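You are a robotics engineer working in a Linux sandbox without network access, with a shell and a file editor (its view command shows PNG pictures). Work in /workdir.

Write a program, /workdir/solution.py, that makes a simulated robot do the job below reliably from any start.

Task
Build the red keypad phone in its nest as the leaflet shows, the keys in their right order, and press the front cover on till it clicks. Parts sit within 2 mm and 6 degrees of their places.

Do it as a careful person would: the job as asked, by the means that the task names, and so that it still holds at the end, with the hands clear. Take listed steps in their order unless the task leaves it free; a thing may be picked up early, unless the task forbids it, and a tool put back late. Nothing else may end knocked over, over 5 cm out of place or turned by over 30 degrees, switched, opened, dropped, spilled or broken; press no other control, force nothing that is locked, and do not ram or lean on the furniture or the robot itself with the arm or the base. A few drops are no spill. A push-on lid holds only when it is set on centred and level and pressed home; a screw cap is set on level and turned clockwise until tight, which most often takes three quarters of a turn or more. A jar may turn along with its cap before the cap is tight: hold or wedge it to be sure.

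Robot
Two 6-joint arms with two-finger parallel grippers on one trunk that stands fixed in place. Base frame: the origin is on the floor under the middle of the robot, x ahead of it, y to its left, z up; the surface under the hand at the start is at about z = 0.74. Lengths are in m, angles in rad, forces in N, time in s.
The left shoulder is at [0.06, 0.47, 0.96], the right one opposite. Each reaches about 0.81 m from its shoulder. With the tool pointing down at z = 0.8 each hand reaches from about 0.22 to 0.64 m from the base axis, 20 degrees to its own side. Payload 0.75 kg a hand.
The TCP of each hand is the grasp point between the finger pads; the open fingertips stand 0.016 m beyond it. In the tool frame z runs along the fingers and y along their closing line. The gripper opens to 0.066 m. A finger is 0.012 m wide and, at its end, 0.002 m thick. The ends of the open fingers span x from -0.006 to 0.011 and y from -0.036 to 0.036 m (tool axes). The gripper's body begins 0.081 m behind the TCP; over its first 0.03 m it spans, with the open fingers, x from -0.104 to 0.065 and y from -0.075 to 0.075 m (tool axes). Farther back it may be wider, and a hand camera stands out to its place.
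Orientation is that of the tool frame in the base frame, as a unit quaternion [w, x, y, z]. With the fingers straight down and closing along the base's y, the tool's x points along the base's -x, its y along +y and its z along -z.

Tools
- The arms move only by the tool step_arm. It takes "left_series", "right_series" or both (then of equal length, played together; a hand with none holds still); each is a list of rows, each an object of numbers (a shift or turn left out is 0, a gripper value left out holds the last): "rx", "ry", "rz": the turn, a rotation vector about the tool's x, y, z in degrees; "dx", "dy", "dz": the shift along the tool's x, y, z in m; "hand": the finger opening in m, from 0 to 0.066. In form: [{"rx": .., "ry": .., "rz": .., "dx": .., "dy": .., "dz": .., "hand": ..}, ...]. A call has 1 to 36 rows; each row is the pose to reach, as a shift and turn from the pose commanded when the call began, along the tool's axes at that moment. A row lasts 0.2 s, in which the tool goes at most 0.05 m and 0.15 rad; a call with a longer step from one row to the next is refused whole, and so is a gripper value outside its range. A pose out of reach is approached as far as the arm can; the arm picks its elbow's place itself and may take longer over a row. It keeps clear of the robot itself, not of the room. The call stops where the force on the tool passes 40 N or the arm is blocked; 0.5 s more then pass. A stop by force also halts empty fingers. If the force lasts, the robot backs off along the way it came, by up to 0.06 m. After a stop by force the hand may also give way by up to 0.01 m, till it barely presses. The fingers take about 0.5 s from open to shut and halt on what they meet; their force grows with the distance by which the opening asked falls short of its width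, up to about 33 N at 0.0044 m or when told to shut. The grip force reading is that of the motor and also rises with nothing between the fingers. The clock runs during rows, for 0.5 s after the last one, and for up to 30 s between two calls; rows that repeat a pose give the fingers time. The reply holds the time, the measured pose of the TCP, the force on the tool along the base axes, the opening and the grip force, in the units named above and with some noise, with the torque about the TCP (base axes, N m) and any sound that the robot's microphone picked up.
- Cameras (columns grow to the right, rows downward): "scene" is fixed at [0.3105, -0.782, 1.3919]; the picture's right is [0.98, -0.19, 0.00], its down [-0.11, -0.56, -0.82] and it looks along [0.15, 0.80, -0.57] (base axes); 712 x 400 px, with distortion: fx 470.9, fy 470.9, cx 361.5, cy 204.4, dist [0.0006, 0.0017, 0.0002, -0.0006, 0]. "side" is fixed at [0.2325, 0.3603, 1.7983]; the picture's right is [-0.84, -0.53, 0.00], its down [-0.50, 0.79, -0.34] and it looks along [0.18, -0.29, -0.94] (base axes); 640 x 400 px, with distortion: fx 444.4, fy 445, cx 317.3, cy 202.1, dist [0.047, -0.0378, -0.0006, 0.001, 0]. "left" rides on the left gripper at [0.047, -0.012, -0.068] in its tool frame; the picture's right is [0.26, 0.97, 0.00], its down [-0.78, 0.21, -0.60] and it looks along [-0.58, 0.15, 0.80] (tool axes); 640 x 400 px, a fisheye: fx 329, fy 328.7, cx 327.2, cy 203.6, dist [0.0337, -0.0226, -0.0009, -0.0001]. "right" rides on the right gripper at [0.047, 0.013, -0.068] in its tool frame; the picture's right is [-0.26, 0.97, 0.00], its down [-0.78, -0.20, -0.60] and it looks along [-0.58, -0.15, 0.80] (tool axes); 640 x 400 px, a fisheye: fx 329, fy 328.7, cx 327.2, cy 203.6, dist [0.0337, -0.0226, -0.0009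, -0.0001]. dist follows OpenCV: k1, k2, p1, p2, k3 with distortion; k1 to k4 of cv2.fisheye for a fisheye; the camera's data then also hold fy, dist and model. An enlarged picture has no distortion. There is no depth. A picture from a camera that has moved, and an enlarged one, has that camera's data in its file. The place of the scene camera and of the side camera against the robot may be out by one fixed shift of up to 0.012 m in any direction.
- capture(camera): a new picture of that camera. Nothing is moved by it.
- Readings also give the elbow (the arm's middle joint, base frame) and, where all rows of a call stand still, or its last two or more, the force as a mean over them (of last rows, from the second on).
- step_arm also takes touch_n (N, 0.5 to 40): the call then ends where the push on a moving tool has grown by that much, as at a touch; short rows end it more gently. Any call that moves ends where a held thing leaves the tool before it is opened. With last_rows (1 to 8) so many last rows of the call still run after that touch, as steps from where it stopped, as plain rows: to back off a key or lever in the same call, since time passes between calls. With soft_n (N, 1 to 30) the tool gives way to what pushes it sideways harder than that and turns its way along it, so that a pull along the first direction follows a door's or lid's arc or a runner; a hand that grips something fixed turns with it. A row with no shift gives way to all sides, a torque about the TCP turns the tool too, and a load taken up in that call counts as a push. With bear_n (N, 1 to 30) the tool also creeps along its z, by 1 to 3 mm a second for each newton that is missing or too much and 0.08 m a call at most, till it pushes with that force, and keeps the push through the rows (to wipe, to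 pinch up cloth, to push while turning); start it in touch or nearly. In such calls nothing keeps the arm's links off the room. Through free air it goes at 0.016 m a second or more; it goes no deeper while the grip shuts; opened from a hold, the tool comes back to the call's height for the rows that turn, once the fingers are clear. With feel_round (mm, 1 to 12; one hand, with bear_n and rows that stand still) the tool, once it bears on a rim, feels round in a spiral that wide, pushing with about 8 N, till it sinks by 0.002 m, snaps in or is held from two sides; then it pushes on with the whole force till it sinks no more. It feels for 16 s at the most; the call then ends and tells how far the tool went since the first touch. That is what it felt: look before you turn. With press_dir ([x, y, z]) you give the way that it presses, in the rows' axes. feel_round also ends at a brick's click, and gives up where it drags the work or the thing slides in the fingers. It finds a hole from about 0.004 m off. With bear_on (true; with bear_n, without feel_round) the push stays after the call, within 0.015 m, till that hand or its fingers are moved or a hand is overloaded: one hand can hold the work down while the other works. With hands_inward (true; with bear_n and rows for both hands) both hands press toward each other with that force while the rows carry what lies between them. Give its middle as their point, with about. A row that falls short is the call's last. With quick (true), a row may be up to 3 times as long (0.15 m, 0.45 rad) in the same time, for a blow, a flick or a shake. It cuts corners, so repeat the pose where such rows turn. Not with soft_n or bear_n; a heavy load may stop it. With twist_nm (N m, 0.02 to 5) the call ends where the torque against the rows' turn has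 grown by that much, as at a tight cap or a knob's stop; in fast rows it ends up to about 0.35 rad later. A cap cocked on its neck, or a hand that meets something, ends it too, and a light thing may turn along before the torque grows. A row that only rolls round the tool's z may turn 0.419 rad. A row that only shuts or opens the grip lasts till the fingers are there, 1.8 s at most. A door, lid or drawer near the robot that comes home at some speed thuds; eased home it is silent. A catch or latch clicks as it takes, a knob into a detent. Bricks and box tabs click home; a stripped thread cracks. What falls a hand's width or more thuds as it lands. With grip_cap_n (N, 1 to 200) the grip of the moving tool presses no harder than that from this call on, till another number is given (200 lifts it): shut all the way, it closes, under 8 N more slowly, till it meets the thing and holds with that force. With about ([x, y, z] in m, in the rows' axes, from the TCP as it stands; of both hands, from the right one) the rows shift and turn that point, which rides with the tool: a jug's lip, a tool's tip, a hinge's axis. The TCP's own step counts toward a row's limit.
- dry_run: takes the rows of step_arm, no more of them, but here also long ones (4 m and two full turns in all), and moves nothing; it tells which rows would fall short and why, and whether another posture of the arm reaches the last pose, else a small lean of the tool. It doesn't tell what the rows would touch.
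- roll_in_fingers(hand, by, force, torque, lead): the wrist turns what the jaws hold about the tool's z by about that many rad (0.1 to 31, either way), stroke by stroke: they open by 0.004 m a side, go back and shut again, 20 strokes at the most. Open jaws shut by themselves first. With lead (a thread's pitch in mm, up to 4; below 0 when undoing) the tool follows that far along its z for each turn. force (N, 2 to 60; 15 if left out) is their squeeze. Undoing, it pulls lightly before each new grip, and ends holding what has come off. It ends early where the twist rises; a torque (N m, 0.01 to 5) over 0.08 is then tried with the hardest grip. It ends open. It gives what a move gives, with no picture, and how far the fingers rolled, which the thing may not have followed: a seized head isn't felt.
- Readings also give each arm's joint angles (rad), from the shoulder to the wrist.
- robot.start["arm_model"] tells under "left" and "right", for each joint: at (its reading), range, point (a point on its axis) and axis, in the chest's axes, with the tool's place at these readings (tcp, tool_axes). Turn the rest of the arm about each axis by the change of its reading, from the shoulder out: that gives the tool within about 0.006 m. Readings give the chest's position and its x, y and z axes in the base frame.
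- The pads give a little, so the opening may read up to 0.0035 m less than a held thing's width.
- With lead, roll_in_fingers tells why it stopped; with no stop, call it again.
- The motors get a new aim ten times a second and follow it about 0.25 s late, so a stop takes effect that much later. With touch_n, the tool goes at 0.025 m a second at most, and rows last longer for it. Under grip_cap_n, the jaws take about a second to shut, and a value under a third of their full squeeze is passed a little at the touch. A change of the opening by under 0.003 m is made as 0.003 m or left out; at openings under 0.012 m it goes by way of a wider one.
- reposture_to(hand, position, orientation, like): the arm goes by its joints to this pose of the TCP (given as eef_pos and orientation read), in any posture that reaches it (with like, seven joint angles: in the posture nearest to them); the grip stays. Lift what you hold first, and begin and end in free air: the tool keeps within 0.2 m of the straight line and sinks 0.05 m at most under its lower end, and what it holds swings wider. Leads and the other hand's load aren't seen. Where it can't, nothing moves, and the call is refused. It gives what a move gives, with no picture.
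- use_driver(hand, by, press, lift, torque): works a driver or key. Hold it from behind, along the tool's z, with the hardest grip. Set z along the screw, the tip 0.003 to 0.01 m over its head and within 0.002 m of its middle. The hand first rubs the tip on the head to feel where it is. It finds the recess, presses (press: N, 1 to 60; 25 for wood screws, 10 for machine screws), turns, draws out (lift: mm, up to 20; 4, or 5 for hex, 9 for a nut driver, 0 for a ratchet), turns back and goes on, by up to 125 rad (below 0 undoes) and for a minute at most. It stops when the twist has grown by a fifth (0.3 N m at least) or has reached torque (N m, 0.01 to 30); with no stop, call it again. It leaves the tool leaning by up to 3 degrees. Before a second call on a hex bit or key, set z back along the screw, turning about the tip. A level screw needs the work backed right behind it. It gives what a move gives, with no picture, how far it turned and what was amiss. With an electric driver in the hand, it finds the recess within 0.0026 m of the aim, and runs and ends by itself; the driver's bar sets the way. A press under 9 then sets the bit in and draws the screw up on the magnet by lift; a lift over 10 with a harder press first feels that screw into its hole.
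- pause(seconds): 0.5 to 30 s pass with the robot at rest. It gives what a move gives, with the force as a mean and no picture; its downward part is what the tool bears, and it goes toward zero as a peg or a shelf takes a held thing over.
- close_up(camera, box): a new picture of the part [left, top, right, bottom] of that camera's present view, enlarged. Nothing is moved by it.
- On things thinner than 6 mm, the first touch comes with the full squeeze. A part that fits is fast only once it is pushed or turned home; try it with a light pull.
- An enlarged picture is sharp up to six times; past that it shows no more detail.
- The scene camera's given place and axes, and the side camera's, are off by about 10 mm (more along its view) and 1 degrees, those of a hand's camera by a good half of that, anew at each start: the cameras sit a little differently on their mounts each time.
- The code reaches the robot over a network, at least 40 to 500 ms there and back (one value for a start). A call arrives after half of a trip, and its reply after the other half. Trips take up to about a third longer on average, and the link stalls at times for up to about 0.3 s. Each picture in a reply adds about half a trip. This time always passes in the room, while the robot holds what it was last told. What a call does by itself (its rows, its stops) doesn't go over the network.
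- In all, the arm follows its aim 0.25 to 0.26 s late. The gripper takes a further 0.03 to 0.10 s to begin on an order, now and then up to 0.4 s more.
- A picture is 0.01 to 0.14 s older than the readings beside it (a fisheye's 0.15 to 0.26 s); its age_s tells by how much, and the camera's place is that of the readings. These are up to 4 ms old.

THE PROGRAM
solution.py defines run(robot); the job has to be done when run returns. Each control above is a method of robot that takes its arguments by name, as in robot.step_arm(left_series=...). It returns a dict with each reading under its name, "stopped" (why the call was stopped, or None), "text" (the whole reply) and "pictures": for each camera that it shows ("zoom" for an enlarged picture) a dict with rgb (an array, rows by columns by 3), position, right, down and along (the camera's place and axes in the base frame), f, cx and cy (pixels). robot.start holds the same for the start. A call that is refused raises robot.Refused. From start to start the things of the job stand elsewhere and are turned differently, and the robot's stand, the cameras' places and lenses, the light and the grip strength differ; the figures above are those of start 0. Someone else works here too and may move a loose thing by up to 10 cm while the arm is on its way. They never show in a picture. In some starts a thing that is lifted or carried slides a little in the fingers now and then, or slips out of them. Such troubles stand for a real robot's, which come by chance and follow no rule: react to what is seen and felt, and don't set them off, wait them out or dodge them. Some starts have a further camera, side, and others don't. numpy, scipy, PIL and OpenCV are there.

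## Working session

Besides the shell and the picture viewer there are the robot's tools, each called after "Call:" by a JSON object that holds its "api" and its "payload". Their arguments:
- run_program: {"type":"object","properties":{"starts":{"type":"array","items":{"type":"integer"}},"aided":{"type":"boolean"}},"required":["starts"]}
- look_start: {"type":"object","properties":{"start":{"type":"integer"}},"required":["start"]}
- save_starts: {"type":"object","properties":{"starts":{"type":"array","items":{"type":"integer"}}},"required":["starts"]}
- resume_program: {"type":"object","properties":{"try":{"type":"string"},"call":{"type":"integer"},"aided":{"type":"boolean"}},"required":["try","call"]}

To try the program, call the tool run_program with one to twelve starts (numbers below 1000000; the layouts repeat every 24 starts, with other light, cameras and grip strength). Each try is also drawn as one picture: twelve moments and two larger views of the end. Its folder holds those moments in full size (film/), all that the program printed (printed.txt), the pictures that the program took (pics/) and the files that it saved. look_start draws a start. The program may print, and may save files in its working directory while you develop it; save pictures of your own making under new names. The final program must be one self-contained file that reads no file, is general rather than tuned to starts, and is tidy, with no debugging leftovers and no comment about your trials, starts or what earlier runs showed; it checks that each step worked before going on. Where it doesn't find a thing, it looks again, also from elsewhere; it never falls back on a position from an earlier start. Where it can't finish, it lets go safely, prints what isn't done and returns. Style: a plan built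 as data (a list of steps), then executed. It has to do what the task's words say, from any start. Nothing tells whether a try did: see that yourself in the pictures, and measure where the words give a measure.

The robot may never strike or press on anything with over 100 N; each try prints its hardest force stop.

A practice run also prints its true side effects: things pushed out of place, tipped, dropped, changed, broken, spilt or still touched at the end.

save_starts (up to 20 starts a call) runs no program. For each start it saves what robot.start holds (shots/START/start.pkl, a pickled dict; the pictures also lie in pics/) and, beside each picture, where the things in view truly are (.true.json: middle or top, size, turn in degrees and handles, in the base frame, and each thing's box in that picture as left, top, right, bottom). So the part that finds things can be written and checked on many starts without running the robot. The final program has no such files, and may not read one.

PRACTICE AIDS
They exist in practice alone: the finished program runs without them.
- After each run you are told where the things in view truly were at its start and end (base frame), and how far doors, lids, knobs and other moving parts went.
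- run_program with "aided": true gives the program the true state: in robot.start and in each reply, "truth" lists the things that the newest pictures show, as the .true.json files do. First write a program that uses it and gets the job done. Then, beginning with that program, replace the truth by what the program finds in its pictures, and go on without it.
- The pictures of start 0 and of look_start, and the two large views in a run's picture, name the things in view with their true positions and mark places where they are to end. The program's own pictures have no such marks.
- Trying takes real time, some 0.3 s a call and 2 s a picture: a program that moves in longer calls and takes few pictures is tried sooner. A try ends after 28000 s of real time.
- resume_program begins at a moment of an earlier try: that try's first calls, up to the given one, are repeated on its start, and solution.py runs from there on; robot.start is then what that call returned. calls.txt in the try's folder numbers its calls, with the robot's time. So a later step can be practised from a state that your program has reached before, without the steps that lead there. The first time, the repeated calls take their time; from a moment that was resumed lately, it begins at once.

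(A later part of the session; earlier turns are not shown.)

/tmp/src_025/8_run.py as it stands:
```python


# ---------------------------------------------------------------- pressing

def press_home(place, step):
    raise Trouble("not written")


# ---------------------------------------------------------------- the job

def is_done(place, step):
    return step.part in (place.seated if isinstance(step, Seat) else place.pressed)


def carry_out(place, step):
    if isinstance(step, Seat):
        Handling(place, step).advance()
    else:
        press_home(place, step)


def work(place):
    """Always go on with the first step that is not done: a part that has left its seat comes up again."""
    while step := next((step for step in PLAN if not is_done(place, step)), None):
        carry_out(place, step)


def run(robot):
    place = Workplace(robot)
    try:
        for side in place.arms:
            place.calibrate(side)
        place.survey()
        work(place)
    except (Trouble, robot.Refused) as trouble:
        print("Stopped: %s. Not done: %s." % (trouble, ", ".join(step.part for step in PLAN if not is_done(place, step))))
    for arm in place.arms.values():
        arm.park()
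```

```bash
cd /workdir; cat src/4_arm.py
```

```text
# ---------------------------------------------------------------- free space

FLOOR_PLAN = (np.array([0.1, -0.75]), np.array([1.0, 0.75]))
PLAN_CELL = 1 * MM
RACK_HEIGHT = 0.011
LEAFLET_SLOPE = 2.6
PLATFORM_CELLS = 75
PLATFORM_HEIGHT = 0.1


class Terrain:
    """Heights over a grid that lies in the x-y plane of a frame."""

    def __init__(self, frame, low, cell, heights):
        self.to_local, self.low, self.cell, self.heights = inverse(frame), low, cell, heights

    def cells(self, points):
        local = carry(self.to_local, points)
        index = np.clip((local[..., :2] - self.low) / self.cell, 0, np.array(self.heights.shape) - 1).astype(int)
        return (index[..., 0], index[..., 1]), local[..., 2]

    def at(self, points):
        return self.heights[self.cells(points)[0]]

    def gaps(self, points):
        index, heights = self.cells(points)
        return heights - self.heights[index]

    def add_box(self, shape, place):
        grid = np.meshgrid(*(np.linspace(-0.5, 0.5, 2 + int(size / self.cell * 1.5)) * size for size in shape.size))
        index, heights = self.cells(carry(place, np.reshape(grid, (3, -1)).T + shape.middle))
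        np.maximum.at(self.heights, index, heights)


def relief_of(shape, place):
    """The heights of a shape that lies level, in fine detail."""
    cell, low = 0.2 * MM, np.array([-0.056, -0.091])
    heights = np.full(np.round(-2 * low / cell).astype(int), -1, np.float32)
    layers = [slab.rings(level) for slab in shape.slabs
              for level in ([slab.top] if slab.top_outline is None else np.linspace(slab.bottom, slab.top, 5))]
    for rings in sorted(layers, key=lambda rings: rings[0][0, 2]):
        cv2.fillPoly(heights, [np.int32(np.round(((ring[:, :2] - low) / cell - 0.5) * 16)[:, ::-1]) for ring in rings],
                     float(rings[0][0, 2]), cv2.LINE_8, 4)
    return Terrain(place, low, cell, heights)


def widened(mask, width):
    return cv2.dilate(np.uint8(mask), np.ones((2 * round(width / PLAN_CELL) + 1,) * 2, np.uint8)) > 0


class Table:
    """Where the pictures have shown bare mat, and what stands in the hands' way."""

    def __init__(self, height):
        self.height = height
        size = tuple(np.round((FLOOR_PLAN[1] - FLOOR_PLAN[0]) / PLAN_CELL).astype(int))
        self.bare, self.seen, self.nest = (np.zeros(size, bool) for _ in range(3))
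        self.leaflet = np.zeros(size, np.float32)
        self.clutter = self.terrain(np.full(size, 0.03, np.float32))

    def terrain(self, heights):
        return Terrain(pose(None, UP * self.height), FLOOR_PLAN[0], PLAN_CELL, heights)

    def height_under(self, shape, place):
        """The table's height as a part that touches it shows it best, else as the nest does."""
        lowest = carry(place, shape.corners)[:, 2].min()
        return lowest if lowest < self.height + 2.5 * MM else self.height

    def footprint(self, shape, place):
        mask = np.zeros(self.bare.shape, np.uint8)
        cells = np.int32((carry(place, shape.corners)[:, :2] - FLOOR_PLAN[0]) / PLAN_CELL)
        return cv2.fillConvexPoly(mask, cv2.convexHull(cells[:, ::-1].copy()), 1) > 0

    def note(self, picture, steepest=50 * DEG):
        """Add a picture and return the cells that it shows.

        Mat once seen stays bare, unless a thing shows up well away from all known things.
        """
        rows, columns = np.ogrid[:picture.size[1], :picture.size[0]]
        right, down = (columns - picture.centre[0]) / picture.focal, (rows - picture.centre[1]) / picture.focal
        slopes = -picture.camera[2, :3]
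        steep = slopes[0] * right + slopes[1] * down + slopes[2] > np.cos(steepest) * np.sqrt(right ** 2 + down ** 2 + 1)
        marks = np.uint8((1 + (hues_in(picture) == MAT)) * (steep & ~hidden_in(picture)))
        seen = inverse(picture.camera) @ pose(None, [*(FLOOR_PLAN[0] + PLAN_CELL / 2), self.height])
        lens = np.array([[picture.focal, 0, picture.centre[0]], [0, picture.focal, picture.centre[1]], [0, 0, 1]])
        marks = cv2.warpPerspective(marks, lens @ (seen[:3, [1, 0, 3]] * (PLAN_CELL, PLAN_CELL, 1)),
                                    self.bare.shape[::-1], flags=cv2.INTER_NEAREST | cv2.WARP_INVERSE_MAP)
        covered = marks == 1
        new = cv2.erode(np.uint8(covered & ~widened(~self.bare, 0.016)), np.ones((3, 3), np.uint8))
        self.bare = (self.bare | (marks == 2)) & ~(covered & widened(new, 0.018))
        self.seen |= marks > 0
        return marks > 0

    def redraw(self, pictures):
        """Forget what was known and go by these pictures."""
        self.bare[:] = self.seen[:] = False
        for picture in pictures:
            self.note(picture.arm.posed(picture))

    def find_leaflet(self, nest):
        """Whatever covers a wide area beyond the nest's middle is taken to rise steeply from its near edge."""
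        self.nest = self.footprint(NEST, nest)
        covered = np.uint8(~self.bare & self.seen & ~widened(self.nest, 0.02))[::4, ::4].copy()
        covered[:int((nest[0, 3] - FLOOR_PLAN[0][0]) / PLAN_CELL / 4)] = 0
        wide = cv2.morphologyEx(covered, cv2.MORPH_OPEN, np.ones((13, 41), np.uint8))
        behind = np.cumsum(np.maximum.accumulate(cv2.dilate(wide, np.ones((3, 9), np.uint8)), axis=0), axis=0)
        self.leaflet = cv2.resize(np.float32(behind * 4 * PLAN_CELL * LEAFLET_SLOPE), self.bare.shape[::-1],
                                  interpolation=cv2.INTER_NEAREST)
        self.furnish([])

    def ground(self, things):
        """The heights of everything but the nest, given the (shape, pose) pairs of the loose parts."""
        racks = cv2.GaussianBlur(np.float32(~self.bare & ~widened(self.nest, 0.006)), (0, 0), 1.0)
        ground = self.terrain(np.maximum(np.clip(racks * 1.4 - 0.2, 0, 1) * np.float32(RACK_HEIGHT), self.leaflet))
        ground.heights[:PLATFORM_CELLS] = PLATFORM_HEIGHT
        for shape, place in things:
            ground.add_box(shape, place)
        return ground

    def furnish(self, things):
        """Set the heights that moves through free air keep away from."""
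        heights = np.maximum(self.ground(things).heights, (self.nest | ~self.seen) * np.float32(0.024))
        self.clutter = self.terrain(cv2.dilate(heights, np.ones((17, 17), np.uint8)))

    def may_hold(self, shape, taken, with_nest):
        """A test for the points at which a shape's middle may lie, apart from these (shape, pose) pairs."""
        free = (self.leaflet == 0) & self.seen & (with_nest | ~widened(self.nest, 0.004))
        free[:PLATFORM_CELLS + 20] = False
        mask = widened(~self.bare & free, max(0.012, 0.8 * shape.radius)) & widened(free, 0.008)
        for other in taken:
            mask &= ~self.footprint(*other)
        return self.terrain(mask).at

    def open_spots(self, radius, near, things):
        """Points near another, each with bare mat this far round it."""
        free = self.bare & (self.ground(things).heights < 0.5 * MM) & ~self.nest
        room = cv2.distanceTransform(np.uint8(free), cv2.DIST_L2, 3)[::10, ::10] * PLAN_CELL
        spots = FLOOR_PLAN[0] + 10 * PLAN_CELL * np.argwhere(room > min(radius, 0.9 * room.max()))
        chosen = []
        for spot in spots[np.argsort(np.linalg.norm(spots - near, axis=1))]:
            if len(chosen) < 3 and all(np.linalg.norm(spot - other) > 0.05 for other in chosen):
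                chosen.append(spot)
        return [np.append(spot, self.height) for spot in chosen]


def box_points(x, y, z):
    """Points on the edges of a box."""
    grid = np.array(list(itertools.product(range(4), repeat=3)))
    grid = grid[np.isin(grid, (0, 3)).sum(axis=1) >= 2]
    low, high = np.array([x, y, z]).T
    return low + (high - low) * grid / 3


@functools.lru_cache(64)
def finger_points(opening, backs=(0, 2, 5, 10, 18, 30), margin=0.0):
    """Points round the fingers, in rings so many mm behind their tips."""
    rings = [np.column_stack([finger_section(max(back - UNSEEN_TIP, UNSEEN_TIP), side, opening, margin) * MM,
                              np.full(4, TIP[2] - back * MM)]) for back in backs for side in (1, -1)]
    return np.vstack([ring + (np.roll(ring, -1, 0) - ring) * share for ring in rings for share in (0, 0.25, 0.5, 0.75)])


def finger_corners(*backs):
    return finger_points(WIDE_OPEN, backs).reshape(-1, 16, 3)[:, :4].reshape(-1, 3)


WIDE_OPEN = 0.066
PALM = np.vstack([box_points((-0.104, 0.03), (-0.035, 0.035), (-0.15, -0.081)),
                  box_points((-0.03, 0.03), (-0.075, 0.075), (-0.11, -0.081)),
                  box_points((0.035, 0.068), (-0.035, 0.035), (-0.11, -0.064)),
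                  box_points((-0.03, 0.03), (-0.04, 0.04), (-0.22, -0.15)), finger_corners(70)])
OPEN_HAND = np.vstack([PALM, finger_corners(0, 30, 50), [TIP]])


# ---------------------------------------------------------------- the arms

CAMERA_MOUNT = {
    side: pose(turn(turn_vector(np.array([[0.256 * sign, 0.967, 0.0],
                                          [-0.776, 0.204 * sign, -0.597],
                                          [-0.578, 0.152 * sign, 0.802]]).T)),
               [0.047, -0.0125 * sign, -0.068])
    for side, sign in (("left", 1), ("right", -1))}
NEAREST_CAMERA_X = 0.2
JOINT_SIGNS = {"left": np.array([-1.0, 1, 1, -1, 1, -1]), "right": np.ones(6)}
JOINT_EFFORT = np.array([2.0, 2.0, 1.5, 0.7, 1.0, 0.5])

# A joint sticks while its command is within a band about the point where it just bears its
# load, and creeps toward that point meanwhile.
STICK = np.array([0.16, 0.5, 0.53, 0.16, 0.25, 0.18]) * DEG
STICK_PER_METRE = np.array([0.0, 1.4, 0.0, 0.0, 0.0, 0.0]) * DEG
SAG = np.array([0.0, 0.0, 0.33, 0.0, 0.09, 0.0]) * DEG
SAG_PER_METRE = np.array([0.0, 2.9, 0.0, 0.0, 0.0, 0.0]) * DEG
CREEP_GAIN = np.array([2.0, 6.0, 2.5, 1.0, 1.0, 1.0])
STIFFNESS = np.array([100.0, 265.0, 227.0, 30.0, 80.0, 30.0])
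LANDING_DRIFT = 0.7 * MM


class Arm:
    """One arm with its camera: its calibration, its commands and its last reading."""

    def __init__(self, robot, side, table):
        self.robot, self.side, self.table = robot, side, table
        self.lens = robot.start["pictures"][side]
        self.offsets = np.zeros(6)
        self.mount = CAMERA_MOUNT[side]
        self.load = np.zeros((0, 3))
        self.clicks = 0
        self.take(robot.start)
        self.lose_aim()

    def take(self, reply):
        self.reply = reply
        read = pose(from_quaternion(reply[self.side + "_orientation"]), reply[self.side + "_eef_pos"])
        self.read_joints = joints_at(self.side, read)
        self.opening = reply[self.side + "_opening"]

    def lose_aim(self):
        """Guess the command from the reading, till the next absolute move sets it."""
        self.aim = self.aim_for(self.joints)
        self.aim_known = False

    @property
    def joints(self):
        return self.read_joints + self.offsets

    @property
    def tool(self):
        return tool_at(self.side, self.joints)

    def solve(self, tool, slack=0.0):
        """The joints for a tool pose, or None where it is out of reach."""
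        joints = joints_at(self.side, tool)
        return joints if in_range(joints, slack) and in_range(joints - self.offsets) else None

    def aim_for(self, joints, urge=0.0):
        """The command at which the arm rests with these true joint angles, pulling this far toward a side."""
        tool, _, points = chain(self.side, joints)
        lever = np.linalg.norm(((points[3] + tool[:3, 3]) / 2 - points[0])[:2])
        stick = 0.95 * (STICK + STICK_PER_METRE * lever)
        return joints - self.offsets - SAG - SAG_PER_METRE * lever + np.clip(urge, -stick, stick)

    def play(self, aims, opening=None, **options):
        """Run commands, one a row."""
        for first in range(0, len(aims), 30):
            batch = aims[first:first + 30]
            start = tool_at(self.side, self.aim)
            rows = []
            for aim in batch:
                step = difference(start, tool_at(self.side, aim)) / [1, 1, 1, DEG, DEG, DEG]
                rows.append(dict(zip(("dx", "dy", "dz", "rx", "ry", "rz"), step.round(6).tolist())))
                if opening is not None:
                    rows[-1]["hand"] = float(np.clip(opening, 0, WIDE_OPEN))
            try:
                self.take(self.robot.step_arm(**{self.side + "_series": rows}, **options))
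            except self.robot.Refused as refusal:
                raise Stopped("the %s arm refused a move: %s" % (self.side, refusal)) from refusal
            self.aim = batch[-1]
            self.clicks += any(sound in str(self.reply.get("heard")) for sound in ("click", "snap"))
            if self.reply["stopped"] or any("out of reach" in key for key in self.reply):
                self.lose_aim()
                raise Stopped("the %s arm stopped: %s" % (self.side, self.reply["stopped"] or "out of reach"))

    def rows_to(self, aims, pace=1.0, last=None):
        """The way through these commands, cut into rows that the robot accepts."""
        rows, last = [], self.aim if last is None else last
        for aim in aims:
            count = 1
            while True:
                part = [last + (aim - last) * (i + 1) / count for i in range(count)]
                tools = [tool_at(self.side, joints) for joints in [last] + part]
                steps = np.array([difference(a, b) for a, b in zip(tools, tools[1:])])
                size = max(np.linalg.norm(steps[:, :3], axis=1).max() / 0.04,
                           np.linalg.norm(steps[:, 3:], axis=1).max() / 0.14,
                           np.abs(aim - last).max() / count / 0.18) / pace
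                if size <= 1:
                    break
                count = max(count + 1, int(count * size))
            rows, last = rows + part, aim
        return rows

    def fix_aim(self):
        """Repeat the command as an absolute move, after which it is known exactly."""
        tool = tool_at(self.side, self.aim)
        like = np.insert(self.aim * JOINT_SIGNS[self.side], 2, 0.0)
        with contextlib.suppress(self.robot.Refused):
            self.take(self.robot.reposture_to(hand=self.side, position=tool[:3, 3].tolist(),
                                              orientation=to_quaternion(tool[:3, :3]), like=like.tolist()))
            self.aim_known = True

    def clearance(self, joints):
        """The least gap under the hand and its load."""
        return self.table.clutter.gaps(carry(tool_at(self.side, joints), np.vstack([OPEN_HAND, self.load]))).min()

    def raised(self, joints, height):
        """A posture with the tool higher by so much, drawn back as far as the reach demands."""
        tool = tool_at(self.side, joints)
        inward = unit((SHOULDER[self.side] - tool[:3, 3]) * (1, 1, 0))
        for back in np.arange(0.2, 1.5, 0.3) * height:
            lifted = self.solve(shifted(tool, UP * height + inward * back))
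            if lifted is not None:
                return lifted
        return joints - np.array([0, 2 * height, 0, 0, 0, 0])

    def route(self, goal):
        """Postures that lead to the goal with the most room that there is to be had."""
        start, best = self.joints, None
        enough = min(0.02, self.clearance(start), self.clearance(goal)) - 0.002
        for height in (0.0, 0.03, 0.06, 0.1, 0.16, 0.24):
            way = [self.raised(start, height), self.raised(goal, height), goal] if height else [goal]
            room = min(self.clearance(a + (b - a) * share) for a, b in zip([start] + way, way)
                       for share in np.linspace(0, 1, 3 + int(np.abs(b - a).max() / 0.06)))
            if room >= enough:
                return way
            if best is None or room > best[0]:
                best = room, way
        if best[0] < min(enough, 0) - 0.02:
            raise Trouble("no free way for the %s hand" % self.side)
        return best[1]

    def go(self, goal, opening=None):
        """Move through free air to a posture."""
        way = self.route(goal)
        aims = [self.aim_for(joints, joints - before) for joints, before in zip(way, [self.joints] + way)]
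        uncapped = {"grip_cap_n": 200} if opening else {}
        self.play(self.rows_to(aims, 0.6 if len(self.load) else 1.0), opening, **uncapped)
        if not self.aim_known:
            self.fix_aim()

    def follow(self, way, opening=None, pace=0.25):
        """Go through nearby postures, after taking up the slack of the joints that have to move."""
        present = self.joints
        urge = CREEP_GAIN * (way[-1] - present)
        taut = self.rows_to([self.aim_for(present, 0.8 * CREEP_GAIN * (way[0] - present))])
        self.play(taut + self.rows_to([self.aim_for(joints, urge) for joints in way], pace, taut[-1]), opening)

    def slide(self, goal, opening=None):
        """Move the tool in a straight line to a pose."""
        start = self.tool
        step = difference(start, goal)
        count = 1 + int(np.linalg.norm(step[:3]) / 0.01)
        self.follow([joints_at(self.side, start @ twist(step * (i + 1) / count)) for i in range(count)], opening)

    def miss(self, goal, point):
        """How far a point that rides with the tool, and the tool's turn, are from the goal's."""
        tool = self.tool
        return np.concatenate([carry(goal, point) - carry(tool, point), turn_vector(goal[:3, :3] @ tool[:3, :3].T)])

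    def settle(self, goal, points, tolerance, yaw=0.0, steady=False):
        """Correct the command till points that ride with the tool are near their goals; return what is still missing.

        The tolerance is given along two level axes, turned by the yaw, and upward. To be steady,
        the points must also be bound to stay within it for a moment as the arm creeps on.
        """
        joints, middle, tries = joints_at(self.side, goal), points.mean(axis=0), 45 if steady else 20
        weights = np.repeat([1, max(np.linalg.norm(points - middle, axis=1).max(), 0.02)], 3)
        ease = np.array([1, 0.5, 1, 0.7, 0.7, 1])
        slopes = weights[:, None] * jacobian(self.side, joints, carry(goal, middle)) * ease
        solver = ease[:, None] * np.linalg.solve(slopes.T @ slopes + 1e-5 * np.eye(6), slopes.T) * weights
        learnt, before = np.zeros(6), None
        for done in range(tries):
            now = (carry(goal, points) - carry(self.tool, points)) @ about_z(yaw) / tolerance
            off, limit = np.abs(now).max(), 1 + 1.5 * (done / tries) ** 2
            ahead = np.inf if before is None else np.abs(now + 0.7 * (now - before)).max()
            if off < limit and (ahead < limit or not steady):
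                break
            if steady and off < 1.4 * limit and (before is None or ahead < off - 0.05):
                before = now
                self.play([self.aim])
                continue
            step = solver @ (self.miss(goal, middle) * (1, 1, 1, 0.5, 0.5, 0.7))
            self.play(self.rows_to([self.aim_for(joints, CREEP_GAIN * step) + learnt]))
            learnt, before = np.clip(learnt + np.clip(0.5 * step, -0.1 * DEG, 0.1 * DEG), -DEG, DEG), None
        return self.miss(goal, middle)

    def swing(self, point, rise):
        """Raise or lower a point that rides with the tool by the shoulder alone; the other joints stick meanwhile."""
        joints = self.joints
        joints[1] += rise / jacobian(self.side, joints, carry(self.tool, point))[2, 1]
        self.follow([joints], pace=0.12)

    def land(self, goal, points, sideways):
        """Sink along the shoulder's arc to a goal where something will stop the tool; return how far above it that was."""
        middle = points.mean(axis=0)
        arc = jacobian(self.side, joints_at(self.side, goal), carry(goal, middle))[:3, 1]
        inward = unit((SHOULDER[self.side] - goal[:3, 3]) * (1, 1, 0))
        above = shifted(goal, arc / arc[2] * 8 * MM + inward * LANDING_DRIFT)
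        if abs(self.miss(above, middle)[2]) > 3 * MM:
            self.slide(above)
        self.settle(above, points, (sideways, sideways, max(sideways, 1.3 * MM)))
        for press in (3.5 * MM, 7 * MM):
            self.swing(middle, self.miss(goal, middle)[2] - press)
            if self.miss(goal, middle)[2] > -0.7 * MM:
                break
        return -self.miss(goal, middle)[2]

    def push(self, joints, point, force):
        """Push straight down with a point that rides with the tool, and that just touches in this posture."""
        urge = -force * jacobian(self.side, joints, carry(tool_at(self.side, joints), point))[2] / STIFFNESS
        aim = self.aim_for(joints, urge) + urge
        self.play(self.rows_to([aim], 0.15) + [aim])

    def relax(self):
        """Stop pressing, without moving."""
        self.play([self.aim_for(self.joints, np.array([0, -0.3 * DEG, 0, 0, 0, 0]))] * 2)

    def grip(self, opening, **options):
        """Work the fingers while the arm's command stays as it is."""
        self.play([self.aim] * 2, opening, **options)

    def photo(self, point=None, radius=0.0):
        """An enlarged picture of a ball about a point, or of the whole view."""
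        self.take(self.robot.pause(seconds=0.5))
        tool, (height, width) = self.tool, self.lens["rgb"].shape[:2]
        camera, box = tool @ self.mount, np.array([0.5 * width - 0.55 * height, 0, 0.5 * width + 0.55 * height, height])
        if point is not None:
            seen = carry(inverse(camera), point)
            aside = np.hypot(seen[0], seen[1]) + 1e-9
            centre = self.lens["f"] * np.arctan2(aside, seen[2]) * seen[:2] / aside + (self.lens["cx"], self.lens["cy"])
            half = np.clip(self.lens["f"] * np.arctan(radius / np.linalg.norm(seen)), 40, height / 2)
            centre = np.clip(centre, half, (width - half, height - half))
            box = np.concatenate([centre - half, centre + half])
        shot = self.robot.close_up(camera=self.side, box=[int(edge) for edge in box])["pictures"]["zoom"]
        picture = Picture(np.asarray(shot["rgb"], np.uint8), shot["f"], np.array([shot["cx"], shot["cy"]]), camera)
        picture.arm, picture.read_joints, picture.opening = self, self.read_joints, self.opening
        return self.posed(picture)

    def posed(self, picture):
        """A picture of this arm's camera, placed by the calibration as it is now."""
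        tool = tool_at(self.side, picture.read_joints + self.offsets)
        picture.camera, picture.hiding = tool @ self.mount, [(fingers_shape(picture.opening, 0, 65, 0.7), tool)]
        return picture

    def viewpoint(self, point, distance, toward=UP, spin=None):
        """A posture whose camera sees a point from about this direction, between the open fingers."""
        postures, present = [], self.joints
        gaze = unit(carry(inverse(self.mount), TIP + (0.005, 0, 0)))
        to_tool = pose(about_x(np.pi) @ turn(np.cross(gaze, UP))) @ inverse(self.mount)
        for slant, bearing in [(0, 0)] + list(itertools.product((13, 26, 39, 50), range(0, 360, 30))):
            aside = about_z(bearing * DEG) @ about_y(slant * DEG)
            off = np.arccos(np.clip(aside[:, 2] @ unit(toward), -1, 1))
            for roll, farther in itertools.product(np.arange(0, 360, 24) * DEG, (1.0, 1.3)):
                camera = pose(aside @ about_z(roll), point + aside[:, 2] * distance * farther)
                joints = self.solve(camera @ to_tool, 0.08)
                if joints is not None and camera[0, 3] > NEAREST_CAMERA_X:
                    cost = 4 * off + 3 * (farther - 1) + 0.25 * JOINT_EFFORT @ np.abs(joints - present) + 0.3 * abs(joints[3])
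                    postures.append((cost + (0 if spin is None else abs(joints[5] - spin)), len(postures), joints))
        for _, _, joints in sorted(postures):
            if self.clearance(joints) > 0.015:
                return joints
        raise Trouble("the %s camera cannot be brought to look there" % self.side)

    def look(self, point, distance, radius, toward=UP, spin=None):
        self.go(self.viewpoint(point, distance, toward, spin), WIDE_OPEN)
        return self.photo(point, radius)

    def park(self):
        outward = 0.25 if self.side == "left" else -0.25
        self.go(np.array([outward, -0.55, 2.25, 0.0, 1.3, np.clip(self.joints[5], -1.5, 1.5)]))


# ---------------------------------------------------------------- calibration

OFFSET_DOUBT = np.array([1.5, 0.7, 0.7, 4.0, 2.5, 2.0]) * DEG
MOUNT_DOUBT = np.array([7 * MM] * 3 + [1.2 * DEG] * 3)
NEST_DOUBT = np.array([0.1, 0.1, 0.01, 0.05 * DEG, 0.05 * DEG, 1.0])


class Calibration:
    """The joints' offsets, the cameras' mounts and the nest's pose, from sights of the fingers and the nest."""

    def __init__(self, arms):
        self.arms, self.sights = arms, []
        self.numbers = np.zeros(12 * len(arms) + 6)
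        self.doubt = np.concatenate([OFFSET_DOUBT, MOUNT_DOUBT] * len(arms) + [NEST_DOUBT])
        self.nest_guess, self.has_nest = np.eye(4), False

    def guess_nest(self, seen, height):
        self.nest_guess, self.has_nest = pose(about_z(yaw_of(seen)), [seen[0, 3], seen[1, 3], height]), True

    @property
    def nest(self):
        return self.nest_guess @ twist(self.numbers[-6:])

    def of_arm(self, arm, numbers):
        first = 12 * self.arms.index(arm)
        return numbers[first:first + 6], CAMERA_MOUNT[arm.side] @ twist(numbers[first + 6:first + 12])

    def misses(self, numbers):
        result = [numbers / self.doubt]
        for arm, joints, seen, weight in self.sights:
            offsets, mount = self.of_arm(arm, numbers)
            thing = np.eye(4) if joints is None else (
                inverse(tool_at(arm.side, joints + offsets)) @ self.nest_guess @ twist(numbers[-6:]))
            result.append(weight @ difference(seen, inverse(mount) @ thing))
        return np.concatenate(result)

    def add(self, arm, picture, estimate, of_nest):
        seen = inverse(picture.camera) @ estimate.pose
        self.sights.append((arm, picture.read_joints if of_nest else None, seen,
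                            np.linalg.cholesky(np.linalg.inv(estimate.covariance)).T))
        self.numbers = least_squares(self.misses, self.numbers, x_scale=self.doubt, loss="soft_l1", f_scale=2.5,
                                     max_nfev=12).x
        for each in self.arms:
            each.offsets, each.mount = self.of_arm(each, self.numbers)

    def add_fingers(self, arm):
        """Picture the fingers, half shut and open, to learn where the camera sits on the hand."""
        shifts = np.array(list(itertools.product((-0.016, -0.005, 0.005, 0.016), repeat=3)))
        for opening in (0.028, WIDE_OPEN):
            arm.grip(opening)
            picture, tool = arm.photo(carry(arm.tool, TIP / 2), 0.05), arm.tool
            fingers, roots = fingers_shape(arm.opening, 0, 32), fingers_shape(arm.opening, 28, 65, 1.0)

            def fit_from(start, doubt, finest):
                picture.hiding = [(roots, start)]
                return fit(picture, fingers, Estimate(start, spread(0.01, 1.5 * DEG if finest > 1 else 0.1)), (),
                           spread(0.1 * MM, 0.3 * DEG), finest, Estimate(start, spread(doubt, 0)))

            best = max((fit_from(tool @ pose(None, shift), 0.006, 5) for shift in shifts), key=lambda e: e.score)
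            best = fit_from(fit_from(best.pose, 2 * MM, 1).pose, 0.5 * MM, 1)
            if best.score < 0.55:
                return False
            self.add(arm, picture, best, of_nest=False)
            shifts = shifts[:1] * 0
        return True
```

```bash
cd /workdir; cat src/6_planner.py src/8_run.py
```

```text
# ---------------------------------------------------------------- planning grasps

WIDEST_GRASP = 0.057
TIP_WIDTH = 0.01
OVERLAP = 1.2 * MM
PICK_MARGINS = ((5 * MM, 0.0), (3.5 * MM, 0.6), (2.2 * MM, 1.8))
LEANS = np.arange(-45, 46, 5) * DEG
RELEASE = 4.5 * MM
HOVER = 0.03
STAGING_NEAR = np.array([0.35, 0.02])
STAGING_COST = 5.0
TURNS_LEFT = {"top": 0, "near side": 1, "far side": 1, "foot": 2}
GAZE = unit(TIP - CAMERA_MOUNT["left"][:3, 3] * (1, 0, 1))

# Bars that can be pinched apart from a part's outline, as (middle, size) in mm.
BARS = {"front cover": (((24.9, -24), (6.2, 44)), ((-24.9, -24), (6.2, 44)), ((0, -57), (34, 9.9)))}
# Low walls by which a thin part can be lifted, as (middle, size, room beside them for a fingertip) in mm.
WALLS = {"board": (((0, 11.85), (45.9, 7.6), 1.4), ((0, 52.4), (17.9, 9.9), 3.5),
                   ((19.15, 27), (7.6, 37.9), 3.5), ((-19.15, 27), (7.6, 37.9), 3.5))}
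WALL_HEIGHT = 2 * MM


@dataclass
class Grasp:
    """The tool's pose in a part's frame, the part's width between the fingers, and how poor a grasp that is.

    The fingers reach so deep down the part's sides, which are so thick. A grasp that is askew needs
    more room than its width, and may turn the part till it is held squarely. In a grasp with a ledge,
    the fingertips are set down on the part itself, that far from its walls.
    """
    hold: np.ndarray
    width: float
    cost: float = 0.0
    depth: float = 0.0
    thick: float = 0.0
    room: float = 0.0
    square: np.ndarray = None
    ledge: float = 0.0


@dataclass
class Move:
    """A part is taken by this arm with this grasp, and put down in its seat or, for now, on the table."""
    cost: float
    arm: Arm
    grasp: Grasp
    opening: float
    target: np.ndarray
    to_seat: bool


def shallowness(depth):
    return (4 * MM / np.clip(depth, 0.3 * MM, 5 * MM)) ** 2 + 120 * max(1.6 - depth / MM, 0)


def pinches(length, width, thick, leans):
    """Ways to pinch a block across its width, in a frame on the middle of its top: the grasp and the spot pinched."""
    depths = [thick] + ([thick + 2.2 * MM] if thick < 4 * MM else []) + [
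        depth for depth in np.array([2.2, 3, 3.7, 4.5, 6]) * MM if depth < thick - 0.4 * MM]
    farthest = length / 2 - 8 * MM
    steps = round(farthest / (7 * MM if width < 0.02 else 12 * MM))
    offsets = np.linspace(-farthest, farthest, 2 * steps + 1) if steps > 0 else [0.0]
    for lean, offset, depth in itertools.product(leans, offsets, depths):
        tool = tool_pose((0, 0, 0), 0, lean)
        downhill = np.array([-np.sign(tool[2, 0] + 1e-9), 0, 0])
        touching = min(TIP_WIDTH, depth / (abs(np.sin(lean)) + 1e-9))
        corner, middle = carry(tool, [TIP + downhill * TIP_WIDTH / 2, TIP + downhill * (TIP_WIDTH - touching) / 2])
        tool[:3, 3] = offset - middle[0], 0, -depth - corner[2]
        cost = shallowness(min(depth, thick + OVERLAP)) + 1.5 * (1 - touching / TIP_WIDTH) + 3 * abs(offset) / length
        yield Grasp(tool, width, cost, depth, thick), np.array([offset, 0, -depth / 2])


def blocks_of(name, face, with_bars):
    """What can be pinched when this face is up: a frame on its top with y across it, its length, width and thickness."""
    shape = SHAPES[name]
    to_part = inverse(pose(FACES[face], -FACES[face] @ shape.middle))
    extent = np.abs(FACES[face] @ shape.size)
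    blocks = [((0, 0), extent[:2])] + [np.array(bar) * MM for bar in BARS.get(name, ()) if with_bars]
    for (centre, size), yaw in itertools.product(blocks, range(0, 360, 15 if (name, face) == ("motor", "top") else 90)):
        length, width = size[::-1] if yaw % 180 == 90 else size
        if width < WIDEST_GRASP and (size is blocks[0][1] or width < length):
            yield to_part @ pose(about_z(yaw * DEG), [*centre, extent[2] / 2]), length, width, extent[2]


def wall_grasps(name):
    shape = SHAPES[name]
    for (centre, size, ledge), back in itertools.product(WALLS.get(name, ()), (0, np.pi)):
        frame = pose(about_z(back + np.pi / 2 * (size[0] > size[1])), np.array([*centre, 0]) * MM + UP * shape.size[2])
        lever = abs(frame[:3, 3] @ frame[:3, 0])
        for grasp, _ in pinches(min(size) * MM, max(size) * MM, WALL_HEIGHT, LEANS):
            if grasp.depth == WALL_HEIGHT:
                yield replace(grasp, hold=shifted(frame, UP * WALL_HEIGHT) @ grasp.hold, ledge=ledge * MM,
                              cost=grasp.cost + 30 * lever + 2 / ledge)


@functools.cache
def square_grasps(name, face):
    return [replace(grasp, hold=frame @ grasp.hold) for frame, *block in blocks_of(name, face, False)
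            for grasp, _ in pinches(*block, LEANS)] + list(wall_grasps(name))


def askew_grasps(name, face, source):
    """Grasps with the hand rolled and turned against the part: level with the table, or leaning far for reach."""
    for frame, length, width, thick in blocks_of(name, face, True):
        up = (source @ frame)[2, :3]
        pitch, bank = np.arctan2(up[0], up[2]), np.arctan2(-up[1], up[2])
        twists = list(itertools.product(np.arange(-24, 25, 8) * DEG, repeat=2))
        for leans, turns in (((-20, 0, 14, 28), [(bank, 0.0)]), ((-50, -42, 25, 34, 41), twists)):
            pinched = pinches(length, width, thick, np.array(leans) * DEG + pitch)
            for (grasp, spot), (roll, skew) in itertools.product(pinched, turns):
                across = width * np.cos(roll)
                room = width / np.cos(skew) - across + 0.025 * np.tan(abs(skew)) + thick * np.tan(abs(roll))
                sunk = pose(None, -UP * width / 2 * np.sin(abs(roll)) * (width > 0.012))
                if across + room < WIDEST_GRASP and abs(roll) + abs(skew) < 41 * DEG:
                    yield Grasp(frame @ turned_about(spot, about_z(skew) @ about_x(roll)) @ sunk @ grasp.hold, across,
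                                grasp.cost + 1 + (5 + 150 * width) * np.hypot(roll, skew), grasp.depth, thick, room,
                                frame @ grasp.hold)


def resting(shape, rotation, spot):
    """The pose of a shape that is turned so and touches a surface at this spot."""
    corners = (shape.corners - shape.middle) @ rotation.T
    return pose(rotation, spot - UP * corners[:, 2].min() - rotation @ shape.middle)


class Planner:
    """Chooses how to take one part and where to put it, in the workplace as it is known now."""

    def __init__(self, place, step):
        self.place, self.step, self.name, self.shape = place, step, step.part, SHAPES[step.part]
        self.others = place.loose_things(step.part)
        self.terrains = [place.table.ground(self.others), relief_of(place.phone, place.nest)]
        self.seat = place.seat_of(step.part)
        self.rise = (step.guide + 1) * MM + 0.004 * self.shape.radius
        tilts = np.array([-1, -0.55, 0.55, 1]) * 1.1 * MM / self.shape.radius if self.shape.radius < 0.03 else ()
        self.seats = [(0.0, self.seat)] + [
            (2 * abs(tilt) * self.shape.radius / MM, resting(self.shape, self.seat[:3, :3] @ about(tilt), self.seat[:3, 3]))
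            for about in (about_x, about_y) for tilt in tilts]

    def gaps(self, points):
        return np.minimum(*(terrain.gaps(points) for terrain in self.terrains))

    def posture_cost(self, arm, tool):
        joints = arm.solve(tool, 0.02)
        if joints is None or arm.solve(shifted(tool, UP * HOVER)) is None:
            return np.inf
        room = self.gaps(carry(tool, PALM)).min()
        if room < 0.003:
            return np.inf
        return (20 * max(joints[1] - 1.14, 0) + 25 * max(1.1 - joints[2], 0) ** 2 + 3 * max(0.55 - joints[4], 0)
                + 0.3 * abs(joints[3]) + 3 * max(abs(joints[5]) - 2.7, 0) + 120 * max(0.018 - room, 0)
                + 3 * (1 + tool[2, 2]) + 5 * (1 + tool[2, :3] @ GAZE) ** 2)

    def pick_cost(self, arm, grasp, source):
        """What speaks against taking the part so, and how far to open the fingers for it."""
        tool, table = source @ grasp.hold, self.place.table.height
        cost = self.posture_cost(arm, tool) if abs(tool[2, 1]) < 0.6 else np.inf
        if cost == np.inf:
            return np.inf, WIDE_OPEN
        tips, foot = carry(tool, finger_points(grasp.width))[:, 2].min(), carry(source, self.shape.corners)[:, 2].min()
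        if tips < table - 1.5 * MM:
            return np.inf, WIDE_OPEN
        edges = carry(grasp.hold, TIP + np.outer((-0.5, 0.5), (0, grasp.width, 0))) * (1, 1, 0)
        ground = np.clip(carry(source, edges)[:, 2].min(), table, table + 1.5 * MM)
        depth = min(grasp.depth, grasp.thick + OVERLAP)
        cost += shallowness(min(depth, grasp.depth - max(ground - tips, 0))) - shallowness(depth)
        if foot > table + 2.5 * MM and self.shape.radius < 0.02:
            cost += 5 * max(foot + 0.5 * MM - tips, 0) / MM
        choices = []
        for margin, extra in [(grasp.ledge, 0.0)] if grasp.ledge else PICK_MARGINS:
            opening = min(round(grasp.width + grasp.room + 2 * margin, 4), WIDE_OPEN)
            points = carry(grasp.hold, finger_points(opening))
            hits = np.clip(-(self.gaps(carry(source, points)) + 0.8 * MM) / (2.5 * MM), 0, 1)
            if grasp.ledge:
                hits *= (np.abs(points[:, :2]) > self.shape.size[:2] / 2 + 2 * MM).any(axis=1)
            choices.append((cost + extra + 6 * hits.max() + 40 * hits.mean(), opening))
        return min(choices)

    def finger_room(self, grasp, target):
        """The least gap under the fingers as they let the part go in this pose."""
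        points = np.vstack([finger_points(grasp.width + extra, margin=0.6) for extra in (0.0, RELEASE)])
        return self.gaps(carry(target @ grasp.hold, points)).min()

    def put_cost(self, arm, grasp, target, good_room, least_room):
        cost = self.posture_cost(arm, target @ grasp.hold)
        room = self.finger_room(grasp, target) if cost < np.inf else 0.0
        return cost + 1.3 * max(good_room - room, 0) / MM if room >= least_room else np.inf

    def seating(self, arm, grasp, slack=0.0):
        """The cost of seating the part with this grasp, and its pose then: level, or a little tilted for reach."""
        best = np.inf, self.seat
        for extra, target in self.seats:
            if extra < best[0] - 2:
                hidden = 8 * (1 + (target @ grasp.hold)[2, :3] @ GAZE) ** 2 + 3 * (grasp.width < 8 * MM)
                cost = self.put_cost(arm, grasp, shifted(target, UP * self.rise), 2 * MM, -1 * MM - slack)
                best = min(best, (extra + hidden + cost, target), key=lambda way: way[0])
        return best

    def release_over(self, grasp, target):
        """Where the part is let go: clear of its guides, and with the fingers clear of the phone."""
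        above = shifted(target, UP * self.rise)
        return shifted(above, UP * max(0.5 * MM - self.finger_room(grasp, above), 0))

    def seatings(self):
        """The moves that seat the part, without the cost of picking it up, the cheapest first."""
        moves = []
        for arm, grasp in itertools.product(self.place.arms.values(), square_grasps(self.name, "top")):
            cost, target = self.seating(arm, grasp)
            if cost < np.inf:
                moves.append(Move(grasp.cost + cost, arm, grasp, WIDE_OPEN, target, True))
        if not moves:
            raise Trouble("no arm reaches the seat of the %s" % self.name)
        return sorted(moves, key=lambda move: move.cost)

    def stagings(self):
        """Poses on the table from which the part can go on, as (cost of the rest, pose), the cheapest first."""
        spots = self.place.table.open_spots(self.shape.radius + 0.025, STAGING_NEAR, self.others)
        options, onward = [], [move for move in self.seatings if move.grasp.depth <= move.grasp.thick][:15]
        for spot, yaw, face in itertools.product(spots, np.arange(0, 360, 30) * DEG, faces_of(self.name)):
            target = resting(self.shape, about_z(yaw) @ FACES[face], spot)
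            if face == "top":
                rest = min((move.cost + self.pick_cost(move.arm, move.grasp, target)[0] for move in onward), default=np.inf)
            else:
                rest = self.seatings[0].cost + 25 * TURNS_LEFT[face]
            rest += STAGING_COST + 40 * max(STAGING_NEAR[0] - spot[0], 0)
            options.append((rest, target))
            for (axis, about), steps in itertools.product(((1, about_x), (0, about_y)), (-2, -1, 1, 2)):
                lean = steps * min(15 * DEG, 0.01 / np.abs(FACES[face] @ self.shape.size)[axis])
                if face == "top" or (abs(steps), axis) == (1, 1):
                    options.append((rest + 2.1 * abs(steps), resting(self.shape, about_z(yaw) @ about(lean) @ FACES[face], spot)))
        return sorted(options, key=lambda option: option[0])

    def via_table(self, picks, best):
        """The best of a given move and those that follow one of these picks by putting the part on the table."""
        picks = sorted(picks, key=lambda pick: pick.cost)[:400]
        for rest, target in self.stagings:
            for pick in picks:
                if pick.cost + rest >= best.cost:
                    break
                if target[2, :3] @ pick.grasp.hold[:3, 2] < -0.6:
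                    cost = pick.cost + rest + self.put_cost(pick.arm, pick.grasp, target, 0.0, -6 * MM)
                    if cost < best.cost:
                        best = Move(cost, pick.arm, pick.grasp, pick.opening, target, False)
        return best

    def best_move(self, source, failed):
        """The best move from where the part lies. Grasps like the (hold, blame) pairs that failed count as worse."""
        source = shifted(source, UP * (self.place.table.height - self.place.table.height_under(self.shape, source)))

        def picked(arm, grasp):
            cost, opening = self.pick_cost(arm, grasp, source)
            for other, blame in failed if cost < np.inf else ():
                unlike = difference(grasp.hold, other) / np.repeat([0.012, 0.4], 3)
                cost += blame * np.exp(-unlike @ unlike)
            return Move(grasp.cost + cost, arm, grasp, opening, None, False)

        best = Move(np.inf, None, None, WIDE_OPEN, None, False)
        for move in self.seatings:
            if move.cost < best.cost:
                pick = picked(move.arm, move.grasp)
                cost = move.cost + pick.cost - move.grasp.cost
                if cost < best.cost:
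                    best = Move(cost, move.arm, move.grasp, pick.opening, move.target, True)
        faces = [face for face in faces_of(self.name) if source[2, :3] @ FACES[face][2] > 0.4]
        arms = [arm for arm in self.place.arms.values() if np.linalg.norm((source[:3, 3] - SHOULDER[arm.side])[:2]) < 0.82]
        for grasps_of, extra in ((square_grasps, 3), (functools.partial(askew_grasps, source=source), 9)):
            if best.cost > self.seatings[0].cost + STAGING_COST + extra:
                picks = (picked(arm, grasp) for face in faces for grasp in grasps_of(self.name, face) for arm in arms)
                best = self.via_table([pick for pick in picks if pick.cost < np.inf], best)
        if best.cost == np.inf:
            raise Trouble("no hand can take the %s where it lies" % self.name)
        return best

    def anywhere(self, arm, grasp):
        """A pose on the table for the part as it hangs in the fingers now."""
        rotation = (arm.tool @ inverse(grasp.hold))[:3, :3]
        spots = self.place.table.open_spots(self.shape.radius + 0.025, STAGING_NEAR, self.others)
        return min((resting(self.shape, about_z(yaw) @ rotation, spot) for spot in spots for yaw in np.arange(24) * 15 * DEG),
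                   key=lambda target: self.posture_cost(arm, target @ grasp.hold))

    def move_as_held(self, arm, grasp, to_seat):
        """Where to put the part, given how it has come to sit in the fingers."""
        cost, target = self.seating(arm, grasp, 0.8 * MM)
        best = Move(cost if to_seat else np.inf, arm, grasp, WIDE_OPEN, target, True)
        if best.cost == np.inf:
            best = self.via_table([Move(0.0, arm, grasp, WIDE_OPEN, None, False)], best)
        if best.cost == np.inf:
            raise Trouble("the %s cannot be put down as it is held" % self.name)
        return best


# ---------------------------------------------------------------- pressing

PRESS_FORCES = range(8, 49, 4)


def pressing_pose(place, step, spot):
    """The arm and the tool pose for pressing a spot with the lower edge of the shut fingertips, and that edge."""
    planner, ways = Planner(place, SEATS[step.part]), []
    for arm, yaw, lean in itertools.product(place.arms.values(), np.arange(0, 360, 15) * DEG, np.arange(15, 41, 5) * DEG):
        tool = tool_pose((0, 0, 0), yaw, lean)
        edge = TIP - (np.sign(tool[2, 0]) * TIP_WIDTH / 2, 0, 0)
        tool[:3, 3] = spot - carry(tool, edge)
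        ways.append((planner.posture_cost(arm, tool) + planner.posture_cost(arm, shifted(tool, -UP * 0.05)), arm, tool, edge))
    cost, *way = min(ways, key=lambda way: way[0])
    if cost == np.inf:
        raise Trouble("no hand reaches the %s to press it" % step.part)
    return way


def press_at(place, step, point):
    """Press one point of a seated part harder and harder till it clicks."""
    shape, seat = SHAPES[step.part], place.seat_of(step.part)
    spot = carry(seat, np.append(np.array(point) * MM, shape.size[2]))
    arm, tool, edge = pressing_pose(place, step, spot)
    place.use(arm.side).go(arm.solve(shifted(tool, UP * HOVER)), WIDE_OPEN)
    picture = arm.photo(spot, shape.radius)
    seen = fit(picture, shape, Estimate(seat, PHONE_DOUBT), [(place.phone, place.nest)])
    if conviction(picture, step.part, seen) <= 0:
        return
    arm.grip(0.0)
    clicks = arm.clicks
    arm.land(seen.pose @ inverse(seat) @ tool, edge[None], 0.8 * MM)
    touching = arm.joints
    with contextlib.suppress(Stopped):
        for force in PRESS_FORCES:
            arm.push(touching, edge, force)
            if arm.clicks > clicks:
                break
    arm.push(touching, edge, 0.0)
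    arm.swing(edge, 8 * MM)
    arm.slide(shifted(arm.tool, UP * HOVER))


def press_home(place, step):
    """Press at one point after another till the part has clicked; if it will not, set it on anew."""
    for point in step.points:
        press_at(place, step, point)
        if any(arm.clicks for arm in place.arms.values()):
            place.pressed.append(step.part)
            return
    place.unseat(step.part)
    Handling(place, SEATS[step.part]).move(place.locate(step.part))


# ---------------------------------------------------------------- the job

MOST_STOPS = 6


def is_done(place, step):
    return step.part in (place.seated if isinstance(step, Seat) else place.pressed)


def carry_out(place, step):
    if isinstance(step, Seat):
        Handling(place, step).advance()
    else:
        press_home(place, step)


def work(place):
    """Always go on with the first step that is not done: a part that has left its seat comes up again."""
    stops = 0
    while step := next((step for step in PLAN if not is_done(place, step)), None):
        try:
            carry_out(place, step)
        except Stopped:
            stops += 1
            if stops > MOST_STOPS:
                raise


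def run(robot):
    place = Workplace(robot)
    try:
        for side in place.arms:
            place.calibrate(side)
        place.survey()
        work(place)
    except Trouble as trouble:
        undone = ["%s the %s" % (type(step).__name__.lower(), step.part) for step in PLAN if not is_done(place, step)]
        print("Stopped: %s. Not done: %s." % (trouble, ", ".join(undone)))
    for arm in place.arms.values():
        with contextlib.suppress(Trouble):
            arm.park()
```

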